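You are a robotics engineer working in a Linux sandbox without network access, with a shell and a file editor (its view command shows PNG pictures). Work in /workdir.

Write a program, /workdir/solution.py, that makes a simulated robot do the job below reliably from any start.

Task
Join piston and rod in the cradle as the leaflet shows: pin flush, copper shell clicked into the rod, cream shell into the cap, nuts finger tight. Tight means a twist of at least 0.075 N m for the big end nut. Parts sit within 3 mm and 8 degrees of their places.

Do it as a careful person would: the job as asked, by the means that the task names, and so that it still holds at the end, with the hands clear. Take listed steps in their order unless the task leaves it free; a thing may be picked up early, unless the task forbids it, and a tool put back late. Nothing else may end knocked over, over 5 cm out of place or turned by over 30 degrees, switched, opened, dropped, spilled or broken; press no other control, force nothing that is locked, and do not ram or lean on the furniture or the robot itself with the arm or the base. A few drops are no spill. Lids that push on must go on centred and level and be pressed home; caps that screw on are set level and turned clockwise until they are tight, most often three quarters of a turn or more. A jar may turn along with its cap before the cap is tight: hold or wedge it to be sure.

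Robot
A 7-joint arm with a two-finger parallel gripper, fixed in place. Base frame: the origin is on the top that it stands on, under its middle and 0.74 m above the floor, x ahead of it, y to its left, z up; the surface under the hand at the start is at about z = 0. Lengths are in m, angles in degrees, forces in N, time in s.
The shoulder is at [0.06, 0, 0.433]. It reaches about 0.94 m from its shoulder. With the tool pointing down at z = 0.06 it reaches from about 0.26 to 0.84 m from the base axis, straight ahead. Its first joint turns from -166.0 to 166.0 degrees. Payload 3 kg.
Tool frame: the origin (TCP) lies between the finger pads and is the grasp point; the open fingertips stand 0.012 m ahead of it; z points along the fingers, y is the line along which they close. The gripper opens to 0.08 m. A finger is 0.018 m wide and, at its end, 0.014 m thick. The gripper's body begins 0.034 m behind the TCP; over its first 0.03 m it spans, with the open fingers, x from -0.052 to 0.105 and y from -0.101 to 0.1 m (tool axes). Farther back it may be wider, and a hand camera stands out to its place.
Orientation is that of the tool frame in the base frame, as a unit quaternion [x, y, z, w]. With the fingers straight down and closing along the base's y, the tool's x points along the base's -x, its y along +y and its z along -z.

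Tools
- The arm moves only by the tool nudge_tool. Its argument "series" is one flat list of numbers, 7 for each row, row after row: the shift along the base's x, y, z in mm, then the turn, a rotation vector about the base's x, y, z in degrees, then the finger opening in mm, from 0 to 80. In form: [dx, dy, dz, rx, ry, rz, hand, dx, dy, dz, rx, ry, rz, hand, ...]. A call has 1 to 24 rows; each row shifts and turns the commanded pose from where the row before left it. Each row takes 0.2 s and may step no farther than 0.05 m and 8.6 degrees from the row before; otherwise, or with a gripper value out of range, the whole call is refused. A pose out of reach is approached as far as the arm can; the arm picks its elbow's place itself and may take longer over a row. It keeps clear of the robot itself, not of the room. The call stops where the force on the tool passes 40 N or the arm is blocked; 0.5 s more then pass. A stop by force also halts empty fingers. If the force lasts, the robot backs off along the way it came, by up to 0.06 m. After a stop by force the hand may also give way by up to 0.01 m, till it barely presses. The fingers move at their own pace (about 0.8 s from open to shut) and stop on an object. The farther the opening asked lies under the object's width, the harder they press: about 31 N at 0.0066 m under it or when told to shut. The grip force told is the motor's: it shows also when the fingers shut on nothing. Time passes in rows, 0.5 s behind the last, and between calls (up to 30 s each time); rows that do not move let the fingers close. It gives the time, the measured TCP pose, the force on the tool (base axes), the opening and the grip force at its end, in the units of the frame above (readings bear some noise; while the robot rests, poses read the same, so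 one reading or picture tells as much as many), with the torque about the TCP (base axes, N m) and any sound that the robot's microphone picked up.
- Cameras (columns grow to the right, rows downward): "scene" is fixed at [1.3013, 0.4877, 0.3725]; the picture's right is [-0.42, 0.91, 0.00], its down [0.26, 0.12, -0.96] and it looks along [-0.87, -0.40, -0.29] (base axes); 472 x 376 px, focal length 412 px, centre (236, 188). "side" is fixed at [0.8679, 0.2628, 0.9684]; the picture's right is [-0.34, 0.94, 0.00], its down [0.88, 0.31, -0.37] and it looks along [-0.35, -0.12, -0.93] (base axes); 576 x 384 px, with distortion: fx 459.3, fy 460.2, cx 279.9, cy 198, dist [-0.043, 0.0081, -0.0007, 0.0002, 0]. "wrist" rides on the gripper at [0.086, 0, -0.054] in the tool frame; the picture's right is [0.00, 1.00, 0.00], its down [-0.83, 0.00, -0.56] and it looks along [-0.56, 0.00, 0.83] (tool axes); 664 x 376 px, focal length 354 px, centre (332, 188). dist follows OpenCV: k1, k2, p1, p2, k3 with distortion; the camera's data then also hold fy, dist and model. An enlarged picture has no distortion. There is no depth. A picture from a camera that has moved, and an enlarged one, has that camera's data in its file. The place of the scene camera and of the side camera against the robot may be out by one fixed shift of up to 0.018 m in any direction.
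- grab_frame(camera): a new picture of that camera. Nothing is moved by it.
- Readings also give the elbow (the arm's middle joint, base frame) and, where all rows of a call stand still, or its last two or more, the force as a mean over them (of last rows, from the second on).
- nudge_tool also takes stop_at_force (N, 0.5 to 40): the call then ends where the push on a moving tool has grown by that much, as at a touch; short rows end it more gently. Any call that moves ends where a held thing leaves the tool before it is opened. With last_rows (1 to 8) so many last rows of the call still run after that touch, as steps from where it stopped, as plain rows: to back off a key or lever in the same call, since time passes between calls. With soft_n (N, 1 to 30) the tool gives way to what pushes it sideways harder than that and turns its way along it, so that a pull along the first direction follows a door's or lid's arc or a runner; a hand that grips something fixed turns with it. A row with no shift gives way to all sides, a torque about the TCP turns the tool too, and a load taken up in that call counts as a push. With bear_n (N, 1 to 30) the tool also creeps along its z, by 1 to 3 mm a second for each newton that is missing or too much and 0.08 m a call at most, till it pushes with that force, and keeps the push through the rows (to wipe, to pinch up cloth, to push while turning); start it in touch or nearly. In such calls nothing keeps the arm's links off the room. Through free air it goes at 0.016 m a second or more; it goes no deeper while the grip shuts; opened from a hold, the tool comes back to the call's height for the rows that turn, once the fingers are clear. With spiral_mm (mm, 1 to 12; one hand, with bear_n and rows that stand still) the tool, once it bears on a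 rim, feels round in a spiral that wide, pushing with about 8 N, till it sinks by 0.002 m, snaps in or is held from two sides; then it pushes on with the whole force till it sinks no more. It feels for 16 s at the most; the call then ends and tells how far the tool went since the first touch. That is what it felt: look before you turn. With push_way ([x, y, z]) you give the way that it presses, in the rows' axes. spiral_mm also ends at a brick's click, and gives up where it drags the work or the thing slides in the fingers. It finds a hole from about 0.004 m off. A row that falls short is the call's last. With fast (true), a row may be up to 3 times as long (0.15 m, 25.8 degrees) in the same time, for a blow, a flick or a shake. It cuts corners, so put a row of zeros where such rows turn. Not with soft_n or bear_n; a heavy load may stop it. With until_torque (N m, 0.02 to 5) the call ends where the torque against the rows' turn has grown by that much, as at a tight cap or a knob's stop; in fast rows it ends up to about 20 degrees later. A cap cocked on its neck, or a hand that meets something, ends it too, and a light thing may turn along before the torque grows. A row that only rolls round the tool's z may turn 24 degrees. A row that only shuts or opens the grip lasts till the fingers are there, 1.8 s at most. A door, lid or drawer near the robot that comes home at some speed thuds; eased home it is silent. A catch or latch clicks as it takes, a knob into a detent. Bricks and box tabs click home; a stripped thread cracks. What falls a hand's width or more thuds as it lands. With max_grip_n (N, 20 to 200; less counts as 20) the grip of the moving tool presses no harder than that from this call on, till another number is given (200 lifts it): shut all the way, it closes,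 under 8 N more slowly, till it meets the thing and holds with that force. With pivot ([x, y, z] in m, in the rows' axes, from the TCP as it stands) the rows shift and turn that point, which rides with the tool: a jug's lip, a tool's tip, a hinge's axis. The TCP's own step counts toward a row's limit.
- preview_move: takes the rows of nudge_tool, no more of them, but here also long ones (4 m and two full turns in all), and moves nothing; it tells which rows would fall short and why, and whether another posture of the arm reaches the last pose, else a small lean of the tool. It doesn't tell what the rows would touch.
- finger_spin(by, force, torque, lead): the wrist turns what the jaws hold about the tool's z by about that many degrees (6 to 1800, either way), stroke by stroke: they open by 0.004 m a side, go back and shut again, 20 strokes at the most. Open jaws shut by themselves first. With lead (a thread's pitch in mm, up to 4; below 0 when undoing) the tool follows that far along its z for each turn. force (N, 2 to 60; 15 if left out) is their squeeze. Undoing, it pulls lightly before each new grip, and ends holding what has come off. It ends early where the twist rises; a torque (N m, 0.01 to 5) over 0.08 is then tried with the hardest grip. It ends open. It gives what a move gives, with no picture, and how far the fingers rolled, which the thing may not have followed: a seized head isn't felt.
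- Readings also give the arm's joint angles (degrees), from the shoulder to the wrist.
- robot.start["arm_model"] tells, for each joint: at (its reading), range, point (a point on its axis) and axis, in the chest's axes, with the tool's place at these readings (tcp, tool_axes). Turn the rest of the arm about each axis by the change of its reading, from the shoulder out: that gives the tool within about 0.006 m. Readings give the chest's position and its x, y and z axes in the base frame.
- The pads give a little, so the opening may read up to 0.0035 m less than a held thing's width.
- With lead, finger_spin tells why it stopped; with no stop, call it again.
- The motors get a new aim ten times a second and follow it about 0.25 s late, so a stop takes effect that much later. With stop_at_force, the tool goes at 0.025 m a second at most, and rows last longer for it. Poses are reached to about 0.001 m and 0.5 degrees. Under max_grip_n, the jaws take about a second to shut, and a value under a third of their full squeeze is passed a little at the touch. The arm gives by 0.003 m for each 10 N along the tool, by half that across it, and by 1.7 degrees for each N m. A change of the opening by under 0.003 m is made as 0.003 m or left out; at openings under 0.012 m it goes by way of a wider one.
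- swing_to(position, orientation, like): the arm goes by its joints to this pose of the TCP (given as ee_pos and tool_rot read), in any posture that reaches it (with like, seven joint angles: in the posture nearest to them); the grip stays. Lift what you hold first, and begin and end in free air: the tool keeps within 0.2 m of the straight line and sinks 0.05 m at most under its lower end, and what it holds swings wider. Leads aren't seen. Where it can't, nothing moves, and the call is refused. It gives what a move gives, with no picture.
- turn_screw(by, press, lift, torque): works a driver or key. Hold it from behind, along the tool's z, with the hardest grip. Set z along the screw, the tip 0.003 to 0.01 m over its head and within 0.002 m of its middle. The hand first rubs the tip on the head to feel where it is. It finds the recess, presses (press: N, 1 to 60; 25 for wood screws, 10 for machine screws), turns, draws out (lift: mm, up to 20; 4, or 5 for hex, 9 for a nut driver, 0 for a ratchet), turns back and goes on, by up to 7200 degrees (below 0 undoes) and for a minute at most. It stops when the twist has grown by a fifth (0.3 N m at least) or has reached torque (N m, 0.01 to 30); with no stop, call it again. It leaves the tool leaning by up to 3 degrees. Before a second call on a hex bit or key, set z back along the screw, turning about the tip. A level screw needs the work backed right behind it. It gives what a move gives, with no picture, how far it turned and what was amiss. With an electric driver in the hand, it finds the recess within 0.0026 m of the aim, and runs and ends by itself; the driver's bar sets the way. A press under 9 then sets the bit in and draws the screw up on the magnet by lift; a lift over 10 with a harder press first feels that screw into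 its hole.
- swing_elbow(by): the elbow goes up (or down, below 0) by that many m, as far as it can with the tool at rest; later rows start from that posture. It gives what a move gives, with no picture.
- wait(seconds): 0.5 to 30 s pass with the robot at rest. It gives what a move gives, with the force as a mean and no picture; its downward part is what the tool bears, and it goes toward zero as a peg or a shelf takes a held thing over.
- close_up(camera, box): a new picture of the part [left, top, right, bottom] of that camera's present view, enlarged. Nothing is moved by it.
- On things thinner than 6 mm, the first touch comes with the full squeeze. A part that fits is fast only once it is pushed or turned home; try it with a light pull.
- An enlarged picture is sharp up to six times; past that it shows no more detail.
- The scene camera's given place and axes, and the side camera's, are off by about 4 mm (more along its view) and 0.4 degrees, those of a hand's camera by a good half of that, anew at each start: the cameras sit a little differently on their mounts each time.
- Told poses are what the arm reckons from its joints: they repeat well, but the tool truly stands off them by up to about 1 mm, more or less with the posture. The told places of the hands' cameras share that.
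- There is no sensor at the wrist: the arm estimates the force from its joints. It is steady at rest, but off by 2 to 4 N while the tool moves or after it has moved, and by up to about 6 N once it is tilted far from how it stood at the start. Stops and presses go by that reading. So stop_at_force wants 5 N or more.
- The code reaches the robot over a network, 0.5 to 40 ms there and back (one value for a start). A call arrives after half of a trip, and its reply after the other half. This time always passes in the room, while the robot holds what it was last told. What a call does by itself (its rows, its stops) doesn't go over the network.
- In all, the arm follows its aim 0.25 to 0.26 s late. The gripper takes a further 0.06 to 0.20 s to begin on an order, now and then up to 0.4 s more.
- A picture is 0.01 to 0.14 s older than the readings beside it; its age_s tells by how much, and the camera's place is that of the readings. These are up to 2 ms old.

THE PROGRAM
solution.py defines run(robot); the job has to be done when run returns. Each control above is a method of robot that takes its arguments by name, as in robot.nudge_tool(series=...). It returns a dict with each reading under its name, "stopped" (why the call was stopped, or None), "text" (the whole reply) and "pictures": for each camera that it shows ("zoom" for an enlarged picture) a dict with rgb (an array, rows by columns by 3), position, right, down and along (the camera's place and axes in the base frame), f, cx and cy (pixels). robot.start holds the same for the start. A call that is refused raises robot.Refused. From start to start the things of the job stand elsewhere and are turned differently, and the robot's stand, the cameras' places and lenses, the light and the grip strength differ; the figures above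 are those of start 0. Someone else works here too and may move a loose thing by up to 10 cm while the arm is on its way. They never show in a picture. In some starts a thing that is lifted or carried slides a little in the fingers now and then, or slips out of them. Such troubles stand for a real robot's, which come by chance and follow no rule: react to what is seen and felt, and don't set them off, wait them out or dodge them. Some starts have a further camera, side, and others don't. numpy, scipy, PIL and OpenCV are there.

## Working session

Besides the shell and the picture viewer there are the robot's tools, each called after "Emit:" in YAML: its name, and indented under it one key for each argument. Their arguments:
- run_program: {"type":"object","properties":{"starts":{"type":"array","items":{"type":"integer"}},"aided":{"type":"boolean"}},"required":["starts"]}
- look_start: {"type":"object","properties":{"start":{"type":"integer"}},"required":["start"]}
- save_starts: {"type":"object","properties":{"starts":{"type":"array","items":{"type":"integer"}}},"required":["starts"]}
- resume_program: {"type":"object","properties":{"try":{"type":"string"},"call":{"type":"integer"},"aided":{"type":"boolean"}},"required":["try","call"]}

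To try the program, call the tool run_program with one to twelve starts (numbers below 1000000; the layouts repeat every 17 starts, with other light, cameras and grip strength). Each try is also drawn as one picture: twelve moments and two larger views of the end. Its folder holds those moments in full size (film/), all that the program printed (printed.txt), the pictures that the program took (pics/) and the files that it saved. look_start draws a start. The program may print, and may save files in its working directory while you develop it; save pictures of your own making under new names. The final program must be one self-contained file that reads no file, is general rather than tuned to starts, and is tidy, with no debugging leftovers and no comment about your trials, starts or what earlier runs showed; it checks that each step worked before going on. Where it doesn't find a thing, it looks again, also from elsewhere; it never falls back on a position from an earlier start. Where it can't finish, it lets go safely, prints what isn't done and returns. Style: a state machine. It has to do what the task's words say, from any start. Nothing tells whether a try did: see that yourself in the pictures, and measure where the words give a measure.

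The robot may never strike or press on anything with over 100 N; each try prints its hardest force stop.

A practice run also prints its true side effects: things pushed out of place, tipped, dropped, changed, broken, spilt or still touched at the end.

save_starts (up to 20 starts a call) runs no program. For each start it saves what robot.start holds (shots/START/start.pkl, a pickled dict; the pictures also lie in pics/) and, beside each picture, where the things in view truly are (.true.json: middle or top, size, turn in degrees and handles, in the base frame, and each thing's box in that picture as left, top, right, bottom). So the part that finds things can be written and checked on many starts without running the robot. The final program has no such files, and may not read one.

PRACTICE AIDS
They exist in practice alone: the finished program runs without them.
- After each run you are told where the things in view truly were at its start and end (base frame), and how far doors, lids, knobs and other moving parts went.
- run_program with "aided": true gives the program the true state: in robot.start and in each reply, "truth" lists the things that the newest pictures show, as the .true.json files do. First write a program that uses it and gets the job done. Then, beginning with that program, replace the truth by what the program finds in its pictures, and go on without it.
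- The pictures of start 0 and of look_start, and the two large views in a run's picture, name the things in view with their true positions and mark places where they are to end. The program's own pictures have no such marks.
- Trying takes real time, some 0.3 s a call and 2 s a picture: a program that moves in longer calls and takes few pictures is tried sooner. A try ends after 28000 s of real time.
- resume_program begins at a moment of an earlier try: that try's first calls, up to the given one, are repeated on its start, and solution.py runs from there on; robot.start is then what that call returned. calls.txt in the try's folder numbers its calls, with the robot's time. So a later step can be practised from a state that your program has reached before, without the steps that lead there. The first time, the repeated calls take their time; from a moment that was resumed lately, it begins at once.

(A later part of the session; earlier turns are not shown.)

```bash
cd /workdir; cat src/e_bench.py src/f_sight.py src/g_hand.py
```

```text
# ------------------------------------------------------------------------------------- bench

@dataclass(eq=False)
class Grasp:
    tool: np.ndarray        # the tool's pose in the part's frame
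    width: float            # mm between the pads
    cost: float

    @property
    def opening(self):
        return min(self.width + 10, 80)


def fan(centre, width, depths, cost=0.0, angles=range(0, 360, 4)):
    """Grasps that close along the y of a frame in a part, from all round and with the camera on either side.

    The tool stays back from the frame's origin by one of the depths; the first ones are the best.
    """
    return [Grasp(centre @ turn(y=180 + a) @ shift(z=-back) @ turn(z=roll), width, cost + 0.4 * rank)
            for a in angles for rank, back in enumerate(depths) for roll in (0, 180)]


ALONG_BORE = turn(z=90)
UPRIGHT, UPSIDE_DOWN, ON_FACE, ON_FLANK = np.eye(4), turn(y=180), turn(y=90), turn(x=90)
HALF_TURNS = [np.eye(4), turn(z=180)]


@dataclass(eq=False)
class Part:
    name: str
    shape: Shape
    rests: list             # the ways that it can lie, beginning with the one that it is fitted from
    twins: list             # turns that leave it looking the same
    grasps: list            # grasps by which it can be fitted
    other_grasps: list      # grasps that only serve to lay it down differently
    pose: np.ndarray = None
    fitted: bool = False

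    @property
    def middle(self):
        return apply(self.pose, self.shape.middle)


def shell(name):
    return Part(name, SHELL, [UPRIGHT, ON_FACE, UPSIDE_DOWN], HALF_TURNS,
                fan(shift(z=-21.5) @ ALONG_BORE, 19.6, [13.2], angles=[0]),
                [grasp for a in range(-60, 61, 15) for grasp in
                 fan(turn(x=a) @ shift(z=-21.5) @ ALONG_BORE, 19.6, [5, 9, 12], 0.5, range(-40, 41, 20))]
                + fan(shift(z=-2), 43, [0, 4, 7]))


def nut(name):
    flats = [turn(z=a) for a in range(0, 180, 60)]
    return Part(name, NUT, [UPRIGHT, ON_FLANK], [turn(y=a) @ turn(z=b) for a in (0, 180) for b in range(0, 360, 60)],
                [grasp for T in flats for grasp in fan(T, 13, [13.5], angles=[0, 180])],
                [grasp for T in flats for grasp in fan(T, 13, [6, 9]) + fan(T @ ALONG_BORE, 15, [6, 9], 0.5)])


class Bench:
    """What is known about the cradle and the parts."""

    def __init__(self):
        self.cradle = None
        self.piston = Part('piston', PISTON, [UPRIGHT, ON_FLANK, UPSIDE_DOWN], HALF_TURNS,
                           fan(shift(z=PIN_HEIGHT) @ ALONG_BORE, 54, [3, 6]), fan(shift(z=32), 62, [0, 5], 0.5))
        self.rod = Part('rod', ROD, [ON_FACE, turn(x=103)], HALF_TURNS,
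                        fan(shift(z=60), 25.8, [5]), fan(shift(z=65) @ ALONG_BORE, 13, [0, 5], 0.5))
        self.pin = Part('pin', PIN, [UPRIGHT, ON_FACE], [turn(z=a) @ turn(x=b) for a in (0, 180) for b in (0, -10, 10)],
                        [grasp for end in (-24, 24) for grasp in fan(shift(x=end), 16, [6], angles=range(-44, 45, 4))],
                        fan(shift(), 16, [6, 12, 20]))
        self.copper, self.cream = shell('copper shell'), shell('cream shell')
        self.cap = Part('cap', CAP, [UPSIDE_DOWN, ON_FACE, UPRIGHT], HALF_TURNS,
                        fan(shift(z=9.8), 74.8, [5, 7]), fan(shift(z=22) @ ALONG_BORE, 20, [3, 7], 0.5))
        self.nuts = [nut('first nut'), nut('second nut')]
        self.parts = [self.piston, self.rod, self.pin, self.copper, self.cream, self.cap, *self.nuts]

    def known(self, *without):
        return [part for part in self.parts if part.pose is not None and part not in without]

    def supports(self):
        return (TABLE + BOARD).at(self.cradle)

    def furniture(self):
        return STAND + (RAILS + CHOCKS + FIXTURE + BOLTS + LEAFLET).at(self.cradle)

    def things(self, *without):
        """The boxes of all that stands on the table and the board."""
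        return sum((part.shape.boxes.at(part.pose) for part in self.known(*without)), self.furniture())

    def obstacles(self, *without):
        return self.supports() + self.things(*without)

    def scenery(self, *without):
        """The shapes that may hide a part from the camera."""
        return [(CRADLE, self.cradle)] + [(part.shape, part.pose) for part in self.known(*without)]

    def ground(self, points):
        """The height of the table, the board or the cradle's plate under some points."""
        x, y, _ = np.moveaxis(apply(inverse(self.cradle), points) / MM, -1, 0)
        height = np.select([(abs(x) < 80) & (abs(y) < 80), (abs(x) < 310) & (abs(y + 20) < 150)], [PLATE_TOP, BOARD_TOP])
        return self.cradle[2, 3] + height * MM

    def rested(self, shape, T):
        """The pose, raised or lowered until the shape touches what is under it."""
        corners = apply(T, shape.corners)
        return moved(T, EZ * (self.ground(corners) - corners[:, 2]).max())

    def free_spots(self, part, count=6):
        """Roomy places on the board within easy reach, each with its cost."""
        spots = np.array([self.cradle @ shift(x, y, BOARD_TOP) for x in range(-260, 261, 20) for y in range(-130, 71, 20)])
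        things, size = self.things(part), part.shape.radius / MM
        low, high = (Boxes([[-1, 1, -1, 1, z, z + 50]]).gap(spots, things) for z in (1, 100))
        reach = np.hypot(spots[:, 0, 3] - 0.06, spots[:, 1, 3])
        costs = (4 * np.exp((size - low) / 20) + 6 * np.exp(-high / 80) + ((reach - 0.48) / 0.15) ** 2
                 + 2 * np.linalg.norm(spots[:, :3, 3] - part.middle, axis=1) + np.where(low > size + 3, 0, np.inf))
        chosen = []
        while len(chosen) < count and np.isfinite(costs.min()):
            chosen.append((costs.min(), spots[costs.argmin(), :3, 3]))
            costs[np.linalg.norm(spots[:, :3, 3] - chosen[-1][1], axis=1) < 0.07] = np.inf
        return chosen

    def settled(self, part):
        """The part's pose without what a picture cannot tell: a round part's roll and a flat one's slight tilt."""
        T, up = part.pose, part.pose[2, :3]
        if part.shape is PIN:
            return T @ turn(x=np.degrees(np.arctan2(-up[1], up[2])))
        if part.shape is SHELL and abs(up[0]) < 0.1:
            rests = [unit(up * [0, 1, 1])]
        else:
            rests = [(rest @ twin)[2, :3] for rest in part.rests for twin in part.twins]
        nearest = min(rests, key=lambda rest: angle(rest, up))
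        if angle(nearest, up) > 3:
            return T
        about = pose(part.shape.middle)
        return T @ about @ aligning(nearest, up) @ inverse(about)


# ------------------------------------------------------------------------------------- sight

class Lost(Setback):
    """A part is not where it was thought to be."""


class Sight:
    """Finds and measures things with the hand camera."""

    def __init__(self, arm, bench):
        self.arm, self.bench = arm, bench

    def heading(self, T):
        return np.degrees(np.arctan2(T[1, 0], T[0, 0]))

    def find_cradle(self):
        """Look down from high up, bearing by bearing, until the cradle shows."""
        arm = self.arm
        unknown = STAND + Boxes([[-1000, 1000, -1000, 1000, -100, 290]])
        arm.glide(moved(arm.pose, EZ * max(0.38 - arm.pose[2, 3], 0)), step=40)
        ahead = np.degrees(np.arctan2(arm.pose[1, 3], arm.pose[0, 3]))
        for reach, bearing in product((0.5, 0.68), sorted(range(-80, 121, 40), key=lambda b: abs(b - ahead))):
            target = apply(turn(z=bearing), reach * EX)
            arm.travel_to_best([arm.camera_at(target, 520, bearing, dip) for dip in (75, 85)], [0, 0], unknown)
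            view = arm.picture()
            for spot in green_spots(view):
                score, T = match(CRADLE, [pose(spot) @ turn(z=a) for a in range(0, 360, 4)], view, 70, 3)[0]
                if score > 0.5:
                    view = arm.picture(apply(T, CRADLE.middle), 0.14)
                    T = match(CRADLE, [T @ turn(z=a) for a in range(-6, 7)], view, 20, 1.5)[0][1]
                    T = refine(CRADLE, T, [view], spread([5, 5, 3], [0.3, 0.3, 2]), (2, 1.5, 1, 0.7))
                    if agreement(CRADLE, T, [view]) > 0.6:
                        self.bench.cradle = pose(T[:3, 3] * [1, 1, 0]) @ turn(z=self.heading(T))
                        return
        raise Setback('the cradle is nowhere to be seen')

    def calibrate(self):
        """Measure the cradle from several sides, and with it how the camera sits on the hand."""
        arm, bench = self.arm, self.bench
        target, views = apply(bench.cradle, [0, 0.01, 0.05]), []
        obstacles = bench.obstacles() + CLUTTER.at(bench.cradle)
        ways = list(product((230, 280), range(0, 360, 20), (45, 60, 75)))
        for k in range(4):
            tools = [arm.camera_at(target, *way) for way in ways]
            costs = [way[0] / 100 + sum(4 * np.exp(-apart(T, view.tool)[1] / 40) for view in views)
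                     for way, T in zip(ways, tools)]
            arm.travel_to_best(tools, costs, obstacles)
            views.append(arm.picture(target, 0.11))
        arm.set_grip(30)
        tips = arm.picture(apply(arm.pose, [0.005, 0, 0.003]), 0.02), fingertips(arm.opening)
        arm.set_grip(80)
        arm.correction, bench.cradle = calibrate(bench.cradle, views, *tips)
        if agreement(CRADLE, bench.cradle, views) < 0.65 or agreement(tips[1], np.eye(4), tips[:1]) < 0.35:
            arm.correction = np.eye(4)
            raise Setback('the pictures of the cradle do not agree')

    def overview(self, x, y, heading=0, dip=90):
        """A fine picture of the bench round a place given in the cradle's frame."""
        arm, bench = self.arm, self.bench
        ways = list(product((290, 330, 380), (0, 180, 30, -30, 150, 210, 90, 270), (dip, dip - 10, dip - 20)))
        tools = [arm.camera_at(apply(bench.cradle, [x * MM, y * MM, 0]), far, self.heading(bench.cradle) + heading + a, down)
                 for far, a, down in ways]
        costs = [far / 30 + 4 * abs(np.sin(np.radians(a))) + (dip - down) / 8 for far, a, down in ways]
        arm.travel_to_best(tools, costs, bench.obstacles() + CLUTTER.at(bench.cradle))
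        return arm.mosaic()

    def look(self, middle, radius, ways, costs, earlier=()):
        """A picture of a sphere from one of the ways (distance, heading, dip), unlike the earlier views."""
        tools = [self.arm.camera_at(middle, *way) for way in ways]
        eyes = (tools @ self.arm.mount)[:, :3, 3]
        for view in earlier:
            costs = costs + 6 * np.exp(-(angle(eyes - middle, view.eye - middle) / 40) ** 2)
        self.arm.travel_to_best(tools, costs, self.bench.obstacles())
        return self.arm.picture(middle, radius)

    def look_at(self, part, earlier=()):
        """A picture of a loose part from where least hides it."""
        near = max(135, 2.3 * part.shape.radius / MM + 30)
        ways = list(product((near, near + 50, near + 120), range(0, 360, 20), (40, 56, 72)))
        things, points = self.bench.obstacles(part), apply(part.pose, part.shape.corners[::7]) + EZ * 2 * MM
        eyes = [(self.arm.camera_at(part.middle, *way) @ self.arm.mount)[:3, 3] for way in ways]
        costs = np.array([8 * things.block(eye, points).mean() + way[0] / 60 + abs(way[2] - 52) / 50
                          for way, eye in zip(ways, eyes)])
        return self.look(part.middle, part.shape.radius * 1.1 + 0.012, ways, costs, earlier)

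    def fit(self, part, views, doubt=spread(2, 4), reaches=(1.5, 1, 0.7, 0.4, 0.25), hosts=(), **options):
        """Refine a part's pose in some views, with its hosts as anchors; returns how well the pictures agree."""
        others = self.bench.scenery(part, *hosts)
        anchors = [(host.shape, host.pose) for host in hosts]
        part.pose = refine(part.shape, part.pose, views, doubt, reaches, others, anchors, **options)
        return agreement(part.shape, part.pose, views, others + anchors)

    def measure(self, part):
        """Measure a loose part from two sides; returns the views."""
        views = [self.look_at(part)]
        about = pose(part.middle)
        guesses = [about @ turn(z=a) @ inverse(about) @ part.pose for a in range(-30, 31, 3)]
        part.pose = match(part.shape, guesses, views[0], 12, 0.8)[0][1]
        if self.fit(part, views, spread(1, 4), (2, 1.5, 1, 0.7, 0.4)) < 0.5:
            raise Lost(f'the {part.name} is not where it was')
        views.append(self.look_at(part, views))
        if self.fit(part, views, reaches=(2, 1.5, 1, 0.7, 0.4, 0.25)) < 0.55:
            raise Lost(f'the {part.name} does not lie as it seemed to')
        part.pose = self.bench.settled(part)
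        return views


# ---------------------------------------------------------------------------------- handling

@dataclass
class Plan:
    cost: float
    grasp: Grasp
    pick_posture: np.ndarray
    path: list                  # poses of the part, from free air to where it is let go
    place_posture: np.ndarray


class Hand:
    """Picks parts up, carries them and lets them go."""
    STANDOFF = shift(z=-42)

    def __init__(self, arm, bench, sight):
        self.arm, self.bench, self.sight = arm, bench, sight
        self.part = None
        self.hold = None        # the held part's pose in the tool's frame

    def room(self, tools, opening, touched, without=()):
        """The room (mm) that the hand has at each pose; the fingers may meet the touched parts and graze the ground."""
        bench, tools = self.bench, np.reshape(tools, (-1, 4, 4))
        room = (HAND + WRIST).gap(tools, bench.obstacles(*without)) - 2
        free = room > 0
        tips = fingers(opening)
        room[free] = np.minimum(room[free], 2 * tips.gap(tools[free], bench.things(*touched, *without)) - 2)
        room[free] = np.where(tips.gap(shift(z=3) @ tools[free], bench.supports()) > 1.5, room[free], 0)
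        return room

    def costs(self, paths, openings, touched, without=()):
        """What it costs to take the tool along each path, and the posture at each path's beginning."""
        if not len(paths):
            return np.zeros(0), np.zeros((0, 7))
        paths, openings = np.array(paths), np.array(openings)
        room, costs, postures = np.full(len(paths), 30.0), np.full(len(paths), np.inf), np.zeros((len(paths), 7))
        for stage, opening in product(range(paths.shape[1])[::-1], set(openings)):
            live = (room > 0) & (openings == opening)
            room[live] = np.minimum(room[live], self.room(paths[live, stage], opening, touched, without))
        live = room > 0
        if live.any():
            arm, obstacles = self.arm.kinematics, self.bench.obstacles(*without)
            q, strain = arm.postures(paths[live, -1], obstacles)
            for stage in range(paths.shape[1] - 1)[::-1]:
                q, reached = arm.solve(paths[live, stage], q, ease=0.02)
                strain = np.where(reached, np.maximum(strain, arm.strain(q)), np.inf)
            costs[live], postures[live] = strain + 3 * np.exp(-room[live] / 4), q
        return costs, postures

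    def picks(self, part, grasps):
        """The grasps by which a part can be taken from where it lies, each with its cost and posture."""
        paths = [[part.pose @ grasp.tool @ shift(z=-back) for back in (42, 20, 0)] for grasp in grasps]
        costs, postures = self.costs(paths, [grasp.opening for grasp in grasps], [part])
        return {grasp: (cost + grasp.cost, q) for grasp, cost, q in zip(grasps, costs, postures) if np.isfinite(cost)}

    def plans(self, part, picks, options, hosts=(), batch=150):
        """Those of the options (grasp, path of the part, cost) that the arm can carry out, the cheap ones first."""
        options = sorted(((cost + picks[grasp][0], grasp, path) for grasp, path, cost in options if grasp in picks),
                         key=lambda option: option[0])
        for first in range(0, len(options), batch):
            some = options[first:first + batch]
            costs, postures = self.costs([np.array(path) @ grasp.tool for _, grasp, path in some],
                                         [grasp.opening for _, grasp, _ in some], hosts, [part])
            plans = [Plan(cost + more + 0.05 * np.abs(picks[grasp][1] - q).sum(), grasp, picks[grasp][1], path, q)
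                     for (cost, grasp, path), more, q in zip(some, costs, postures) if np.isfinite(more)]
            yield from sorted(plans, key=lambda plan: plan.cost)

    def pick(self, part, plan, views):
        """Take a part by the plan's grasp, after a last look that it is still there, and lift it."""
        arm, grasp = self.arm, plan.grasp
        arm.travel(part.pose @ grasp.tool @ self.STANDOFF, plan.pick_posture, self.bench.obstacles())
        view, before = arm.picture(part.middle, part.shape.radius + 0.01), part.pose
        self.sight.fit(part, views + [view], spread(1, 1), (1, 0.7, 0.4, 0.25), sway=0.5)
        if agreement(part.shape, part.pose, [view], self.bench.scenery(part)) < 0.45:
            part.pose = before
            raise Lost(f'the {part.name} has been moved')
        part.pose = moved(before, part.middle - apply(before, part.shape.middle))
        offset = arm.pose[:3, 3] - (view.pose @ inverse(arm.mount))[:3, 3]
        tool = moved(part.pose @ grasp.tool, offset)
        arm.set_grip(grasp.opening)
        arm.glide(tool @ shift(z=-28))
        if not arm.go(tool, step=2.5, stop_at_force=7) and apart(arm.pose, tool)[0] > 2:
            raise Setback(f'the fingers met something on their way to the {part.name}')
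        arm.set_grip(0)
        self.part, self.width, self.hold = part, grasp.width, inverse(arm.pose) @ moved(part.pose, offset)
        self.hold[1, 3] = inverse(grasp.tool)[1, 3]
        self.feel()
        self.move(moved(part.pose, EZ * 0.012), moved(part.pose, EZ * 0.03 - tool[:3, 2] * 0.012))

    def feel(self):
        """Make sure that the fingers still hold the part, and keep track of where it is."""
        part = self.part
        if not -5 < self.arm.opening - self.width < 2.5:
            self.part = None
            raise Lost(f'the fingers do not hold the {part.name}')
        part.pose = self.arm.pose @ self.hold

    def move(self, *path, **options):
        """Take the held part straight through free air."""
        try:
            self.arm.glide(*[T @ inverse(self.hold) for T in path], **options)
        finally:
            self.feel()

    def push(self, *path, **options):
        """Take the held part along a path on which it may meet something; returns the mm left to its end."""
        self.arm.go(*[T @ inverse(self.hold) for T in path], **options)
        self.feel()
        return apart(self.part.pose, path[-1])[0]

    def carry(self, plan):
        part = self.part
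        try:
            self.arm.travel(plan.path[0] @ plan.grasp.tool, plan.place_posture,
                            self.bench.obstacles(part), part.shape.boxes.at(self.hold))
        finally:
            self.feel()

    def aim(self, middle, radius, hosts=()):
        """Measure how the part sits in the fingers, in one picture with the things that it is to meet."""
        arm, part = self.arm, self.part
        view = arm.picture(middle, radius)
        grip = inverse(self.hold)
        score = self.sight.fit(part, [view], spread([1.5, 0.4, 1.5], [0.5, 3, 0.5]), hosts=hosts, about=grip, sway=0.5)
        if score < 0.4:
            raise Setback(f'the {part.name} has shifted in the fingers')
        self.hold = inverse(arm.pose) @ part.pose

    def release(self, gap=8):
        self.arm.set_grip(self.width + gap)
        self.part = None

    def withdraw(self, distance=40):
        self.arm.glide(self.arm.aim @ shift(z=-distance))

    def reach(self, paths, costs, opening, touched):
        """Bring the empty fingers to the beginning of the cheapest of some paths of the tool; returns that path."""
        more, postures = self.costs(paths, [opening] * len(paths), touched)
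        best = np.argmin(more + costs + 0.1 * np.abs(postures - self.arm.q).sum(1))
        if not np.isfinite(more[best]):
            raise Setback(f'the fingers cannot get at the {touched[0].name}')
        self.arm.set_grip(opening)
        self.arm.travel(paths[best][0], postures[best], self.bench.obstacles())
        return paths[best]
```

```bash
cd /workdir; cat src/h_steps.py; cat dev/harness.py dev/r1.py dev/r3.py dev/r5.py
```

```text
# ------------------------------------------------------------------------------------- steps

def tilt_of(tool):
    """How far the fingers lean from straight down; below zero where the camera is then under the hand."""
    return np.copysign(angle(tool[:3, 2], -EZ), tool[2, 0])


class Step:
    """One step of the leaflet: where a part belongs, how it gets there and how that is checked."""
    approach = ()               # the part's poses on its way in, relative to its seat

    def __init__(self, job, part, hosts=()):
        self.arm, self.bench, self.sight, self.hand = job.arm, job.bench, job.sight, job.hand
        self.part, self.hosts = part, hosts

    def seats(self):
        raise NotImplementedError

    def suits(self, tool):
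        """What it costs to hold the part with this pose of the tool in the seat's frame; None if it won't do."""
        return 0

    def plan(self):
        options = [(grasp, [seat @ stage @ twin for stage in self.approach], cost)
                   for twin, grasp in product(self.part.twins, self.part.grasps)
                   if (cost := self.suits(twin @ grasp.tool)) is not None for seat in self.seats()]
        picks = self.hand.picks(self.part, list(dict.fromkeys(grasp for grasp, _, _ in options)))
        return next(self.hand.plans(self.part, picks, options, self.hosts), None)

    def inspect(self, seat, middle, radius, ways, doubt, count=2):
        """Measure the fitted part; returns its shift (mm) and turn (degrees) from the seat, along the seat's axes."""
        part, views = self.part, []
        part.pose = seat
        ways = [(distance, heading + self.sight.heading(self.bench.cradle), dip) for distance, heading, dip in ways]
        for _ in range(count):
            views.append(self.sight.look(middle, radius, ways, np.array(ways)[:, 0] / 60, views))
        if self.sight.fit(part, views, doubt, (2, 1.5, 1, 0.7, 0.4, 0.25), self.hosts, sway=0.5) < 0.45:
            raise Lost(f'the {part.name} is not in its place')
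        error = inverse(seat) @ part.pose
        return error[:3, 3] / MM, Rotation.from_matrix(error[:3, :3]).as_rotvec(degrees=True)


class SeatPiston(Step):
    approach = shift(y=-35, z=30), shift(z=13), shift()

    def seats(self):
        return [self.bench.cradle @ PISTON_SEAT]

    def suits(self, tool):
        return abs(tilt_of(tool) + 24) / 20 if tool[1, 2] > 0.1 and tilt_of(tool) > -50 else None

    def fit(self, plan):
        hand, (_, hover, seat) = self.hand, plan.path
        hand.move(hover)
        hand.aim(apply(seat, [0, 0, 0.02]), 0.055)
        hand.move(hover @ shift(z=-2))
        left = hand.push(seat @ shift(z=-1), stop_at_force=6)
        print('left', left)
        hand.release()
        hand.withdraw()

    def check(self):
        seat = self.seats()[0]
        ways = list(product((160, 210), range(-20, 201, 20), (45, 60)))
        off, turned = self.inspect(seat, apply(seat, PISTON.middle), 0.055, ways, spread(1.5, [2, 2, 4]))
        print('piston', off, turned)


class StandRod(Step):
    approach = turn(x=ROD_LEAN) @ shift(y=-12, z=50) @ turn(x=3), turn(x=ROD_LEAN) @ shift(z=29) @ turn(x=3), \
        turn(x=ROD_LEAN + 3), shift()

    def seats(self):
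        piston = self.bench.piston.pose
        middle = apply(piston, EZ * PIN_HEIGHT * MM)
        return [pose(middle, (self.bench.cradle @ ROD_SEAT)[:3, :3])]

    def suits(self, tool):
        return abs(abs(tilt_of(tool)) - 72) / 15 + 2 * (tilt_of(tool) < 0) if 55 < abs(tilt_of(tool)) < 95 else None

    def fit(self, plan):
        hand, (_, hover, upright, seat) = self.hand, plan.path
        hand.move(hover)
        hand.aim(apply(hover, [0, 0, 0.08]), 0.1, self.hosts)
        hand.move(moved(hover, -EZ * 2 * MM))
        print('left', hand.push(upright, stop_at_force=6))
        lean = [pose(upright[:3, 3], (self.seats()[0] @ turn(x=a) @ inverse(self.seats()[0]) @ seat)[:3, :3])
                for a in (8, 6, 4, 2, 0.7)]
        print('left', hand.push(*lean, stop_at_force=8))
        hand.release()
        hand.withdraw()

    def check(self):
        seat = self.seats()[0]
        ways = list(product((210, 260), [*range(-40, 61, 20), *range(120, 221, 20)], (20, 35)))
        off, turned = self.inspect(seat, apply(seat, ROD.middle), 0.09, ways, spread(1.5, 2))
        print('rod', off, turned)


class InsertPin(Step):
    approach = shift(x=-75, z=15), shift(x=-58), shift(x=-27)

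    def seats(self):
        return [self.bench.piston.pose @ shift(z=PIN_HEIGHT) @ twin for twin in HALF_TURNS]

    def suits(self, tool):
        if tool[0, 3] < 0 < tool[0, 2] and -34 < tilt_of(tool) < -14:
            return abs(tilt_of(tool) + 20) / 10 + 4 * abs(tool[2, 1])

    def fit(self, plan):
        hand, (_, hover, inside) = self.hand, plan.path
        along = unit(inside[:3, 3] - hover[:3, 3])
        hand.move(hover)
        hand.aim(hover[:3, 3], 0.03, self.hosts)
        hand.move(moved(hover, along * 2 * MM))
        print('left', hand.push(inside, stop_at_force=6))
        hand.release()
        hand.withdraw()
        self.push_home(max(self.seats(), key=lambda seat: seat[:3, 0] @ along))

    def push_home(self, seat):
        """Push with shut fingertips until they meet the piston's boss, which leaves the pin flush with it."""
        arm, paths, costs = self.arm, [], []
        for tilt, roll in product(range(36, 81, 4), (0, 180)):
            tool = turn(y=180 - tilt) @ turn(z=roll)
            tips = apply(tool, fingertips(0).corners)
            nose = tips[tips[:, 0].argmax()] * [1, 0, 1]
            paths.append([seat @ shift(x=-PIN_LENGTH / 2 - back) @ pose(-nose) @ tool for back in (50, 0)])
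            costs.append(abs(tilt - 64) / 20)
        start, home = self.hand.reach(paths, costs, 0, [self.part, *self.hosts])
        along = seat[:3, 0]
        arm.glide(moved(home, -along * 32 * MM))
        arm.go(moved(home, along * 1 * MM), stop_at_force=6)
        print('pin left', (home - arm.pose)[:3, 3] @ along / MM)
        arm.glide(start)

    def check(self):
        seat = self.seats()[0]
        ways = list(product((140, 190), (30, 45, 135, 150), (20, 35)))
        off, turned = self.inspect(seat, seat[:3, 3], 0.045, ways, spread([3, 0.1, 0.1], 0.1))
        print('pin', off, turned)


class ClickShell(Step):
    approach = shift(z=45), shift(z=26), shift(z=2.5)

    def __init__(self, job, part, host, seat):
        super().__init__(job, part, [host])
        self.host, self.seat = host, seat

    def seats(self):
        seat = self.host.pose @ self.seat
        return [seat] if self.host.fitted or angle(seat[:3, 2], EZ) < 3 else []

    def suits(self, tool):
        return 0

    def fit(self, plan):
        arm, hand, (_, hover, above) = self.arm, self.hand, plan.path
        hand.move(hover)
        hand.aim(apply(hover, [0, 0, -0.02]), 0.04, self.hosts)
        hand.move(hover @ shift(z=-6))
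        print('left', hand.push(above, stop_at_force=5))
        hand.release(4)
        seat = above @ shift(z=-2.5)
        view = arm.picture(apply(seat, SHELL.middle), 0.035)
        self.sight.fit(self.part, [view], spread(1.5, 3), hosts=self.hosts)
        print('lies', (inverse(seat) @ self.part.pose)[:3, 3] / MM)
        tool = seat @ plan.grasp.tool
        arm.glide(tool @ shift(z=-14))
        arm.set_grip(0)
        arm.press(tool @ shift(z=4), 36)
        arm.glide(tool @ shift(z=-45))
        arm.set_grip(60)

    def check(self):
        seat = self.seats()[0]
        ways = list(product((140, 190), range(0, 360, 20), (40, 55)))
        off, turned = self.inspect(seat, apply(seat, SHELL.middle), 0.04, ways, spread(1.5, [5, 1, 1]))
        print('shell', off, turned)


class FitCap(Step):
    approach = shift(z=62), shift(z=STUD_TOP - ROD_LENGTH + 4), shift()

    def seats(self):
        return [self.bench.rod.pose @ shift(z=ROD_LENGTH)]

    def suits(self, tool):
        tilt = tilt_of(tool)
        return abs(tilt - 64) / 15 + 3 * (tilt < 0) if 0 < tilt < 85 or -50 < tilt < -30 else None

    def fit(self, plan):
        hand, (_, hover, seat) = self.hand, plan.path
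        hand.move(hover)
        hand.aim(apply(hover, [0, 0, 0.005]), 0.045, self.hosts)
        hand.move(hover @ shift(z=-1.5))
        print('left', hand.push(seat @ shift(z=-0.5), stop_at_force=6))
        hand.release()
        hand.withdraw()

    def check(self):
        seat = self.seats()[0]
        ways = list(product((150, 200), [*range(-40, 41, 20), *range(140, 221, 20)], (20, 35)))
        off, turned = self.inspect(seat, apply(seat, CAP.middle), 0.05, ways, spread(1.5, 2))
        print('cap', off, turned)


class RunNut(Step):
    approach = shift(z=45), shift(z=14), shift()

    def __init__(self, job, part, side):
        super().__init__(job, part, [job.bench.rod, job.bench.cap])
        self.side = side

    def seats(self):
        return [self.bench.rod.pose @ shift(y=self.side * STUD_Y, z=ROD_LENGTH + CAP_HEIGHT + NUT_HEIGHT / 2)]

    def suits(self, tool):
        return 3 * abs(tool[1, 1]) if tool[2, 2] < -0.99 else None

    def fit(self, plan):
        arm, hand, (_, hover, seat) = self.arm, self.hand, plan.path
        hand.move(hover)
        hand.aim(hover[:3, 3], 0.03, self.hosts)
        hand.move(hover @ shift(z=-1.5))
        print('left', hand.push(seat @ shift(z=4), stop_at_force=5))


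class LayDown(Step):
    """Lays a part down in another place or attitude, from which a step can be done."""

    def __init__(self, job, part, step):
        super().__init__(job, part)
        self.step = step

    def holds(self, picks, rest):
        """The best ways (cost, grasp, attitude, rest) to hold the part over level ground in or near a rest."""
        part, ways = self.part, []
        about = pose(part.shape.middle)
        for up in np.unique(np.round([(rest @ twin)[2, :3] for twin in part.twins], 4) + 0, axis=0):
            lying = aligning(up, EZ)
            for grasp, lean in product(picks, (0, 5, -5, 10, -10, 15, -15, 20, -20)):
                attitude = lying @ about @ turn(*grasp.tool[:3, 1] * lean) @ inverse(about)
                tool = moved(attitude, -EZ * apply(attitude, part.shape.corners)[:, 2].min()) @ grasp.tool
                if tool[2, 2] < -0.4:
                    room = (HAND + WRIST).gap(tool, LEVEL)[0] - 2
                    if room > 1 and fingers(grasp.opening).gap(tool, LEVEL)[0] > -1:
                        ways.append((picks[grasp][0] + abs(lean) / 5 + 3 * np.exp(-room / 4), grasp, attitude, lying, lean))
        return sorted(ways, key=lambda way: way[0])[:6]

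    def prospect(self, place):
        """What the step would cost with the part in some place."""
        before, self.part.pose = self.part.pose, place
        plan = self.step.plan()
        self.part.pose = before
        return plan.cost if plan else np.inf

    def plan(self):
        part, bench = self.part, self.bench
        picks = self.hand.picks(part, part.grasps + part.other_grasps)
        spots, detours = bench.free_spots(part), []
        for rest in part.rests:
            options, places = [], {}
            for (_, grasp, attitude, lying, lean), (cost, spot), yaw in product(self.holds(picks, rest), spots, range(0, 360, 30)):
                frame = pose(spot) @ turn(z=yaw) @ pose(-apply(lying, part.shape.middle))
                low = bench.rested(part.shape, frame @ attitude)
                path = [moved(low, EZ * 0.04), low]
                places[id(path)] = bench.rested(part.shape, frame @ lying)
                options.append((grasp, path, cost + abs(lean) / 5))
            tried, good = set(), []
            for plan in self.hand.plans(part, picks, options):
                plan.outcome = places[id(plan.path)]
                key = plan.outcome.round(3).tobytes()
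                if key not in tried:
                    tried.add(key)
                    if len(tried) == 1:
                        detours.append((angle(plan.outcome[2, :3], part.pose[2, :3]) < 10, len(detours), plan))
                    if np.isfinite(prospect := self.prospect(plan.outcome)):
                        good.append((plan.cost + prospect, len(good), plan))
                    if len(good) == 5 or len(tried) == 40:
                        break
            if good:
                return min(good)[-1]
        return min(detours)[-1] if detours else None

    def fit(self, plan):
        hand, low = self.hand, plan.path[-1]
        hand.move(moved(low, EZ * 8 * MM))
        print('left', hand.push(moved(low, -EZ * 0.3 * MM), stop_at_force=5))
        hand.release(10)
        hand.withdraw()
        self.part.pose = plan.outcome

    def check(self):
        pass


# ======================= dev harness
import pickle, time, os, sys, traceback
from PIL import Image
np.set_printoptions(precision=2, suppress=True, linewidth=200)
BASE_CALLS = 0
class Proxy:
    def __init__(self, robot, n):
        self._r, self.n, self.start, self.Refused = robot, n, robot.start, robot.Refused
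        self.truth = {}
    def __getattr__(self, name):
        def f(**a):
            self.n += 1
            t = time.time()
            r = getattr(self._r, name)(**a)
            if name not in ('close_up', 'grab_frame'):
                ser = np.reshape(a['series'], (-1, 7)) if 'series' in a else None
                opts = {k: v for k, v in a.items() if k not in ('series', 'position', 'orientation', 'like')}
                std = ('clock', 'ee_pos', 'tool_rot', 'force', 'wrist_torque', 'opening', 'grasp_force', 'joint', 'elbow', 'chest', 'truth', 'mean force', 'stops so far')
                extra = [l for l in r['text'].splitlines() if not l.startswith(std) and l != r['stopped']]
                if VERBOSE and name != 'swing_to' or extra or r['stopped']:
                    print(f' #{self.n} {name}', '' if ser is None else f'{ser[:, :6].sum(0)} g{ser[-1, 6]:.0f}', opts or '',
                      np.array(r['ee_pos']) * 1000, 'F', r['force'], 'T', r['wrist_torque'], f"o{r['opening']*1000:.1f}/{r['grasp_force']}",
                      np.round(r['joint angles']).astype(int).tolist() if name == 'swing_to' else '', (r['stopped'] or '').replace('the force on the tool changed by as much as was asked; the commanded pose now lies on the row', 'FORCE')[:200], extra or '')
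            return r
        return f
VERBOSE = False
def draw(view, things):
    im = view.rgb.copy()
    for k, (shape, T) in enumerate(things):
        pts, _ = view.visible(shape, T, things[:k] + things[k + 1:], count=500)
        for x, y in view.project(apply(T, pts)):
            im[int(round(y)), int(round(x))] = (255, 0, 255) if k else (0, 255, 0)
    return im
_picture = Arm.picture
def picture(self, *a, **k):
    v = _picture(self, *a, **k); v.n = self.robot.n; return v
Arm.picture = picture
_fit = Sight.fit
def fit(self, part, views, *a, **k):
    before = part.pose; eyes = [v.eye.copy() for v in views]
    s = _fit(self, part, views, *a, **k)
    d = inverse(before) @ part.pose
    print(f'  fit {part.name} {[v.n for v in views]} {s:.2f} moved', (apply(d, part.shape.middle) - part.shape.middle) / MM, Rotation.from_matrix(d[:3, :3]).as_rotvec(degrees=True), 'sway', (views[-1].eye - eyes[-1]) / MM)
    for v in views:
        Image.fromarray(draw(v, [(part.shape, part.pose)] + self.bench.scenery(part))).save(f'ov_{v.n:04d}.png')
    return s
Sight.fit = fit
def save(job):
    a = job.arm
    pickle.dump(dict(start={k: v for k, v in a.robot.start.items() if k != 'truth'}, corr=a.correction, aim=a.aim, grip=a.grip, cradle=job.bench.cradle,
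        parts=[(p.pose, p.fitted) for p in job.bench.parts]), open(f'state_{a.robot.n}.pkl', 'wb'))
    print('== saved', a.robot.n, 't', a.reply['clock'], 'real', round(time.time() - T0), 'cpu', round(time.process_time()))
T0 = time.time()
def begin(robot, cls, path=None):
    if not path:
        return cls(Proxy(robot, 0))
    st = pickle.load(open('/workdir/runs/' + path, 'rb'))
    p = Proxy(robot, int(path.split('_')[-1][:-4])); now = p.start; p.start = st['start']
    job = cls(p); job.arm.read(now); job.arm.correction, job.arm.aim, job.arm.grip, job.bench.cradle = st['corr'], st['aim'], st['grip'], st['cradle']
    for part, (T, f) in zip(job.bench.parts, st['parts']): part.pose, part.fitted = T, f
    if job.bench.cream.fitted: job.bench.cap.shape = LINED_CAP
    return job
def from_truth(job, things):
    b = job.bench; nuts = list(b.nuts)
    names = {'slipper piston': b.piston, 'forged rod': b.rod, 'big end cap': b.cap, 'copper rod shell': b.copper, 'cream cap shell': b.cream, 'bright piston pin': b.pin}
    h = job.sight.heading(b.cradle)
    for t in things:
        p = nuts.pop() if t['name'] == 'big end nut' else names.get(t['name'])
        if not p: continue
        R = turn(z=t['yaw']) @ p.rests[0]
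        if p is b.rod: R = turn(z=h + (t['yaw'] - h - 83 + 90) % 180 - 90) @ ON_FACE
        if p is b.pin: R = turn(z=h)
        p.pose = pose(t['centre']) @ R @ pose(-p.shape.middle)
class Dev:
    def __init__(self, robot):
        self.arm, self.bench = Arm(robot), Bench()
        self.sight = Sight(self.arm, self.bench)
        self.hand = Hand(self.arm, self.bench, self.sight)
def once(job, step, plan, views):
    print('plan', type(step).__name__, step.part.name, tilt_of(step.part.pose @ plan.grasp.tool), tilt_of(plan.path[-1] @ plan.grasp.tool), np.degrees(plan.pick_posture).round(), np.degrees(plan.place_posture).round())
    job.hand.pick(step.part, plan, views)
    job.hand.carry(plan)
    step.fit(plan)
    step.check()
def do(job, step):
    b = job.bench
    for k in range(4):
        if step.part is b.cream: job.sight.measure(b.cap)
        views = job.sight.measure(step.part)
        plan = step.plan()
        if plan: break
        part = step.part
        if part is b.cream and (not step.seats() or job.hand.picks(part, part.grasps)):
            part = b.cap; views = job.sight.measure(part)
        lay = LayDown(job, part, step)
        once(job, lay, lay.plan(), views); save(job)
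    once(job, step, plan, views)
    step.part.fitted = True
    if step.part is b.cream: b.cream.pose = None; b.cap.shape = LINED_CAP
    save(job)
def why(job, tools, opening, touched, without=()):
    b = job.bench
    obs = dict(table=TABLE.at(b.cradle), board=BOARD.at(b.cradle), stand=STAND, **{n: B.at(b.cradle) for n, B in dict(rails=RAILS, chocks=CHOCKS, fixture=FIXTURE, bolts=BOLTS, leaflet=LEAFLET).items()}, **{p.name: p.shape.boxes.at(p.pose) for p in b.known(*without)})
    for T in tools:
        out = [(bn, n, round(float(g), 1)) for bn, body in dict(hand=HAND, wrist=WRIST, fingers=fingers(opening)).items() for n, B in obs.items()
               if (g := body.gap(T, B)[0]) < 2.5 and not (bn == 'fingers' and (n in [p.name for p in touched] or n in ('table', 'board') and g > -1.5))]
        print('   ', out, job.arm.kinematics.postures(T, b.obstacles(*without))[1])
def run(robot):
    job = begin(robot, Dev)
    try:
        job.sight.find_cradle(); print(job.bench.cradle)
        job.sight.calibrate(); print(job.bench.cradle, job.arm.correction[:3, 3] / MM, Rotation.from_matrix(job.arm.correction[:3, :3]).as_rotvec(degrees=True))
        sys.path.insert(0, '/workdir/dev'); import lay
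        from_truth(job, lay.things(4)); save(job)
        b = job.bench
        do(job, SeatPiston(job, b.piston))
        do(job, StandRod(job, b.rod, [b.piston]))
    except Exception:
        print(traceback.format_exc())
def run(robot):
    if abs(robot.start['clock'] - 525) > 1.5: return print('bad replay', robot.start['clock'])
    job = begin(robot, Dev, '019_start4/state_324.pkl')
    try:
        b = job.bench; arm = job.arm; arm.robot.n = 331; arm.aim = arm.pose; arm.grip = 21
        step = RunNut(job, b.nuts[0], 1); seat = step.seats()[0]; nut = step.part
        nut.pose = nut.pose @ shift(z=-4.5)
        def where(): 
            d = inverse(seat) @ arm.pose; print('tool', d[:3, 3] / MM, 'y heading', round(np.degrees(np.arctan2(d[1, 1], d[0, 1])), 1), 'q7', round(np.degrees(arm.q[6])))
        def see():
            v = arm.picture(seat[:3, 3], 0.025); job.sight.fit(nut, [v], spread([.5,.5,3], [1,1,15]), hosts=step.hosts); d = inverse(seat) @ nut.pose; print('nut', d[:3, 3] / MM, round(np.degrees(np.arctan2(d[1, 0], d[0, 0])), 1))
        where(); see()
        d = inverse(seat) @ arm.pose; h = np.degrees(np.arctan2(d[1, 1], d[0, 1]))
        mid = round(h / 180) * 180
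        centre = (inverse(seat) @ nut.pose)[:3, 3] / MM
        def tool(a, z): return seat @ shift(centre[0], centre[1], z) @ turn(z=mid + a - 90) @ turn(y=180)
        z = centre[2]
        for k in range(22):
            arm.grip = 21; arm.go(tool(30, z + 12.5)); where()
            r = arm.call('finger_spin', by=60, lead=1.25, torque=0.15); where(); arm.aim = arm.pose
            z = max(z - 1.25 / 6, 0)
            if k % 6 == 5: nut.pose = nut.pose @ shift(z=-1.25); see()
            if r['fingers rolled'] < 50 if 'fingers rolled' in r else False: print(r['text']); see()
            if k == 0: print(r.keys())
    except Exception:
        print(traceback.format_exc())
def run(robot):
    job = begin(robot, Dev)
    try:
        job.sight.find_cradle(); print(job.bench.cradle[:3, 3], job.sight.heading(job.bench.cradle), job.arm.reply['clock'])
        job.sight.calibrate(); print(job.bench.cradle[:3, 3] / MM, job.sight.heading(job.bench.cradle), job.arm.correction[:3, 3] / MM, Rotation.from_matrix(job.arm.correction[:3, :3]).as_rotvec(degrees=True))
        out = []
        for x, y in [(-210, -50), (30, -30), (270, -50)]:
            v = job.sight.overview(x, y)
            out.append(dict(rgb=v.rgb, position=v.told[:3, 3], right=v.told[:3, 0], down=v.told[:3, 1], along=v.told[:3, 2], f=v.f, cx=v.centre[0] + .5, cy=v.centre[1] + .5))
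        pickle.dump(dict(views=out, corr=job.arm.correction, cradle=job.bench.cradle), open('survey.pkl', 'wb'))
        print('t', job.arm.reply['clock'], 'real', time.time() - T0)
    except Exception:
        print(traceback.format_exc())
```

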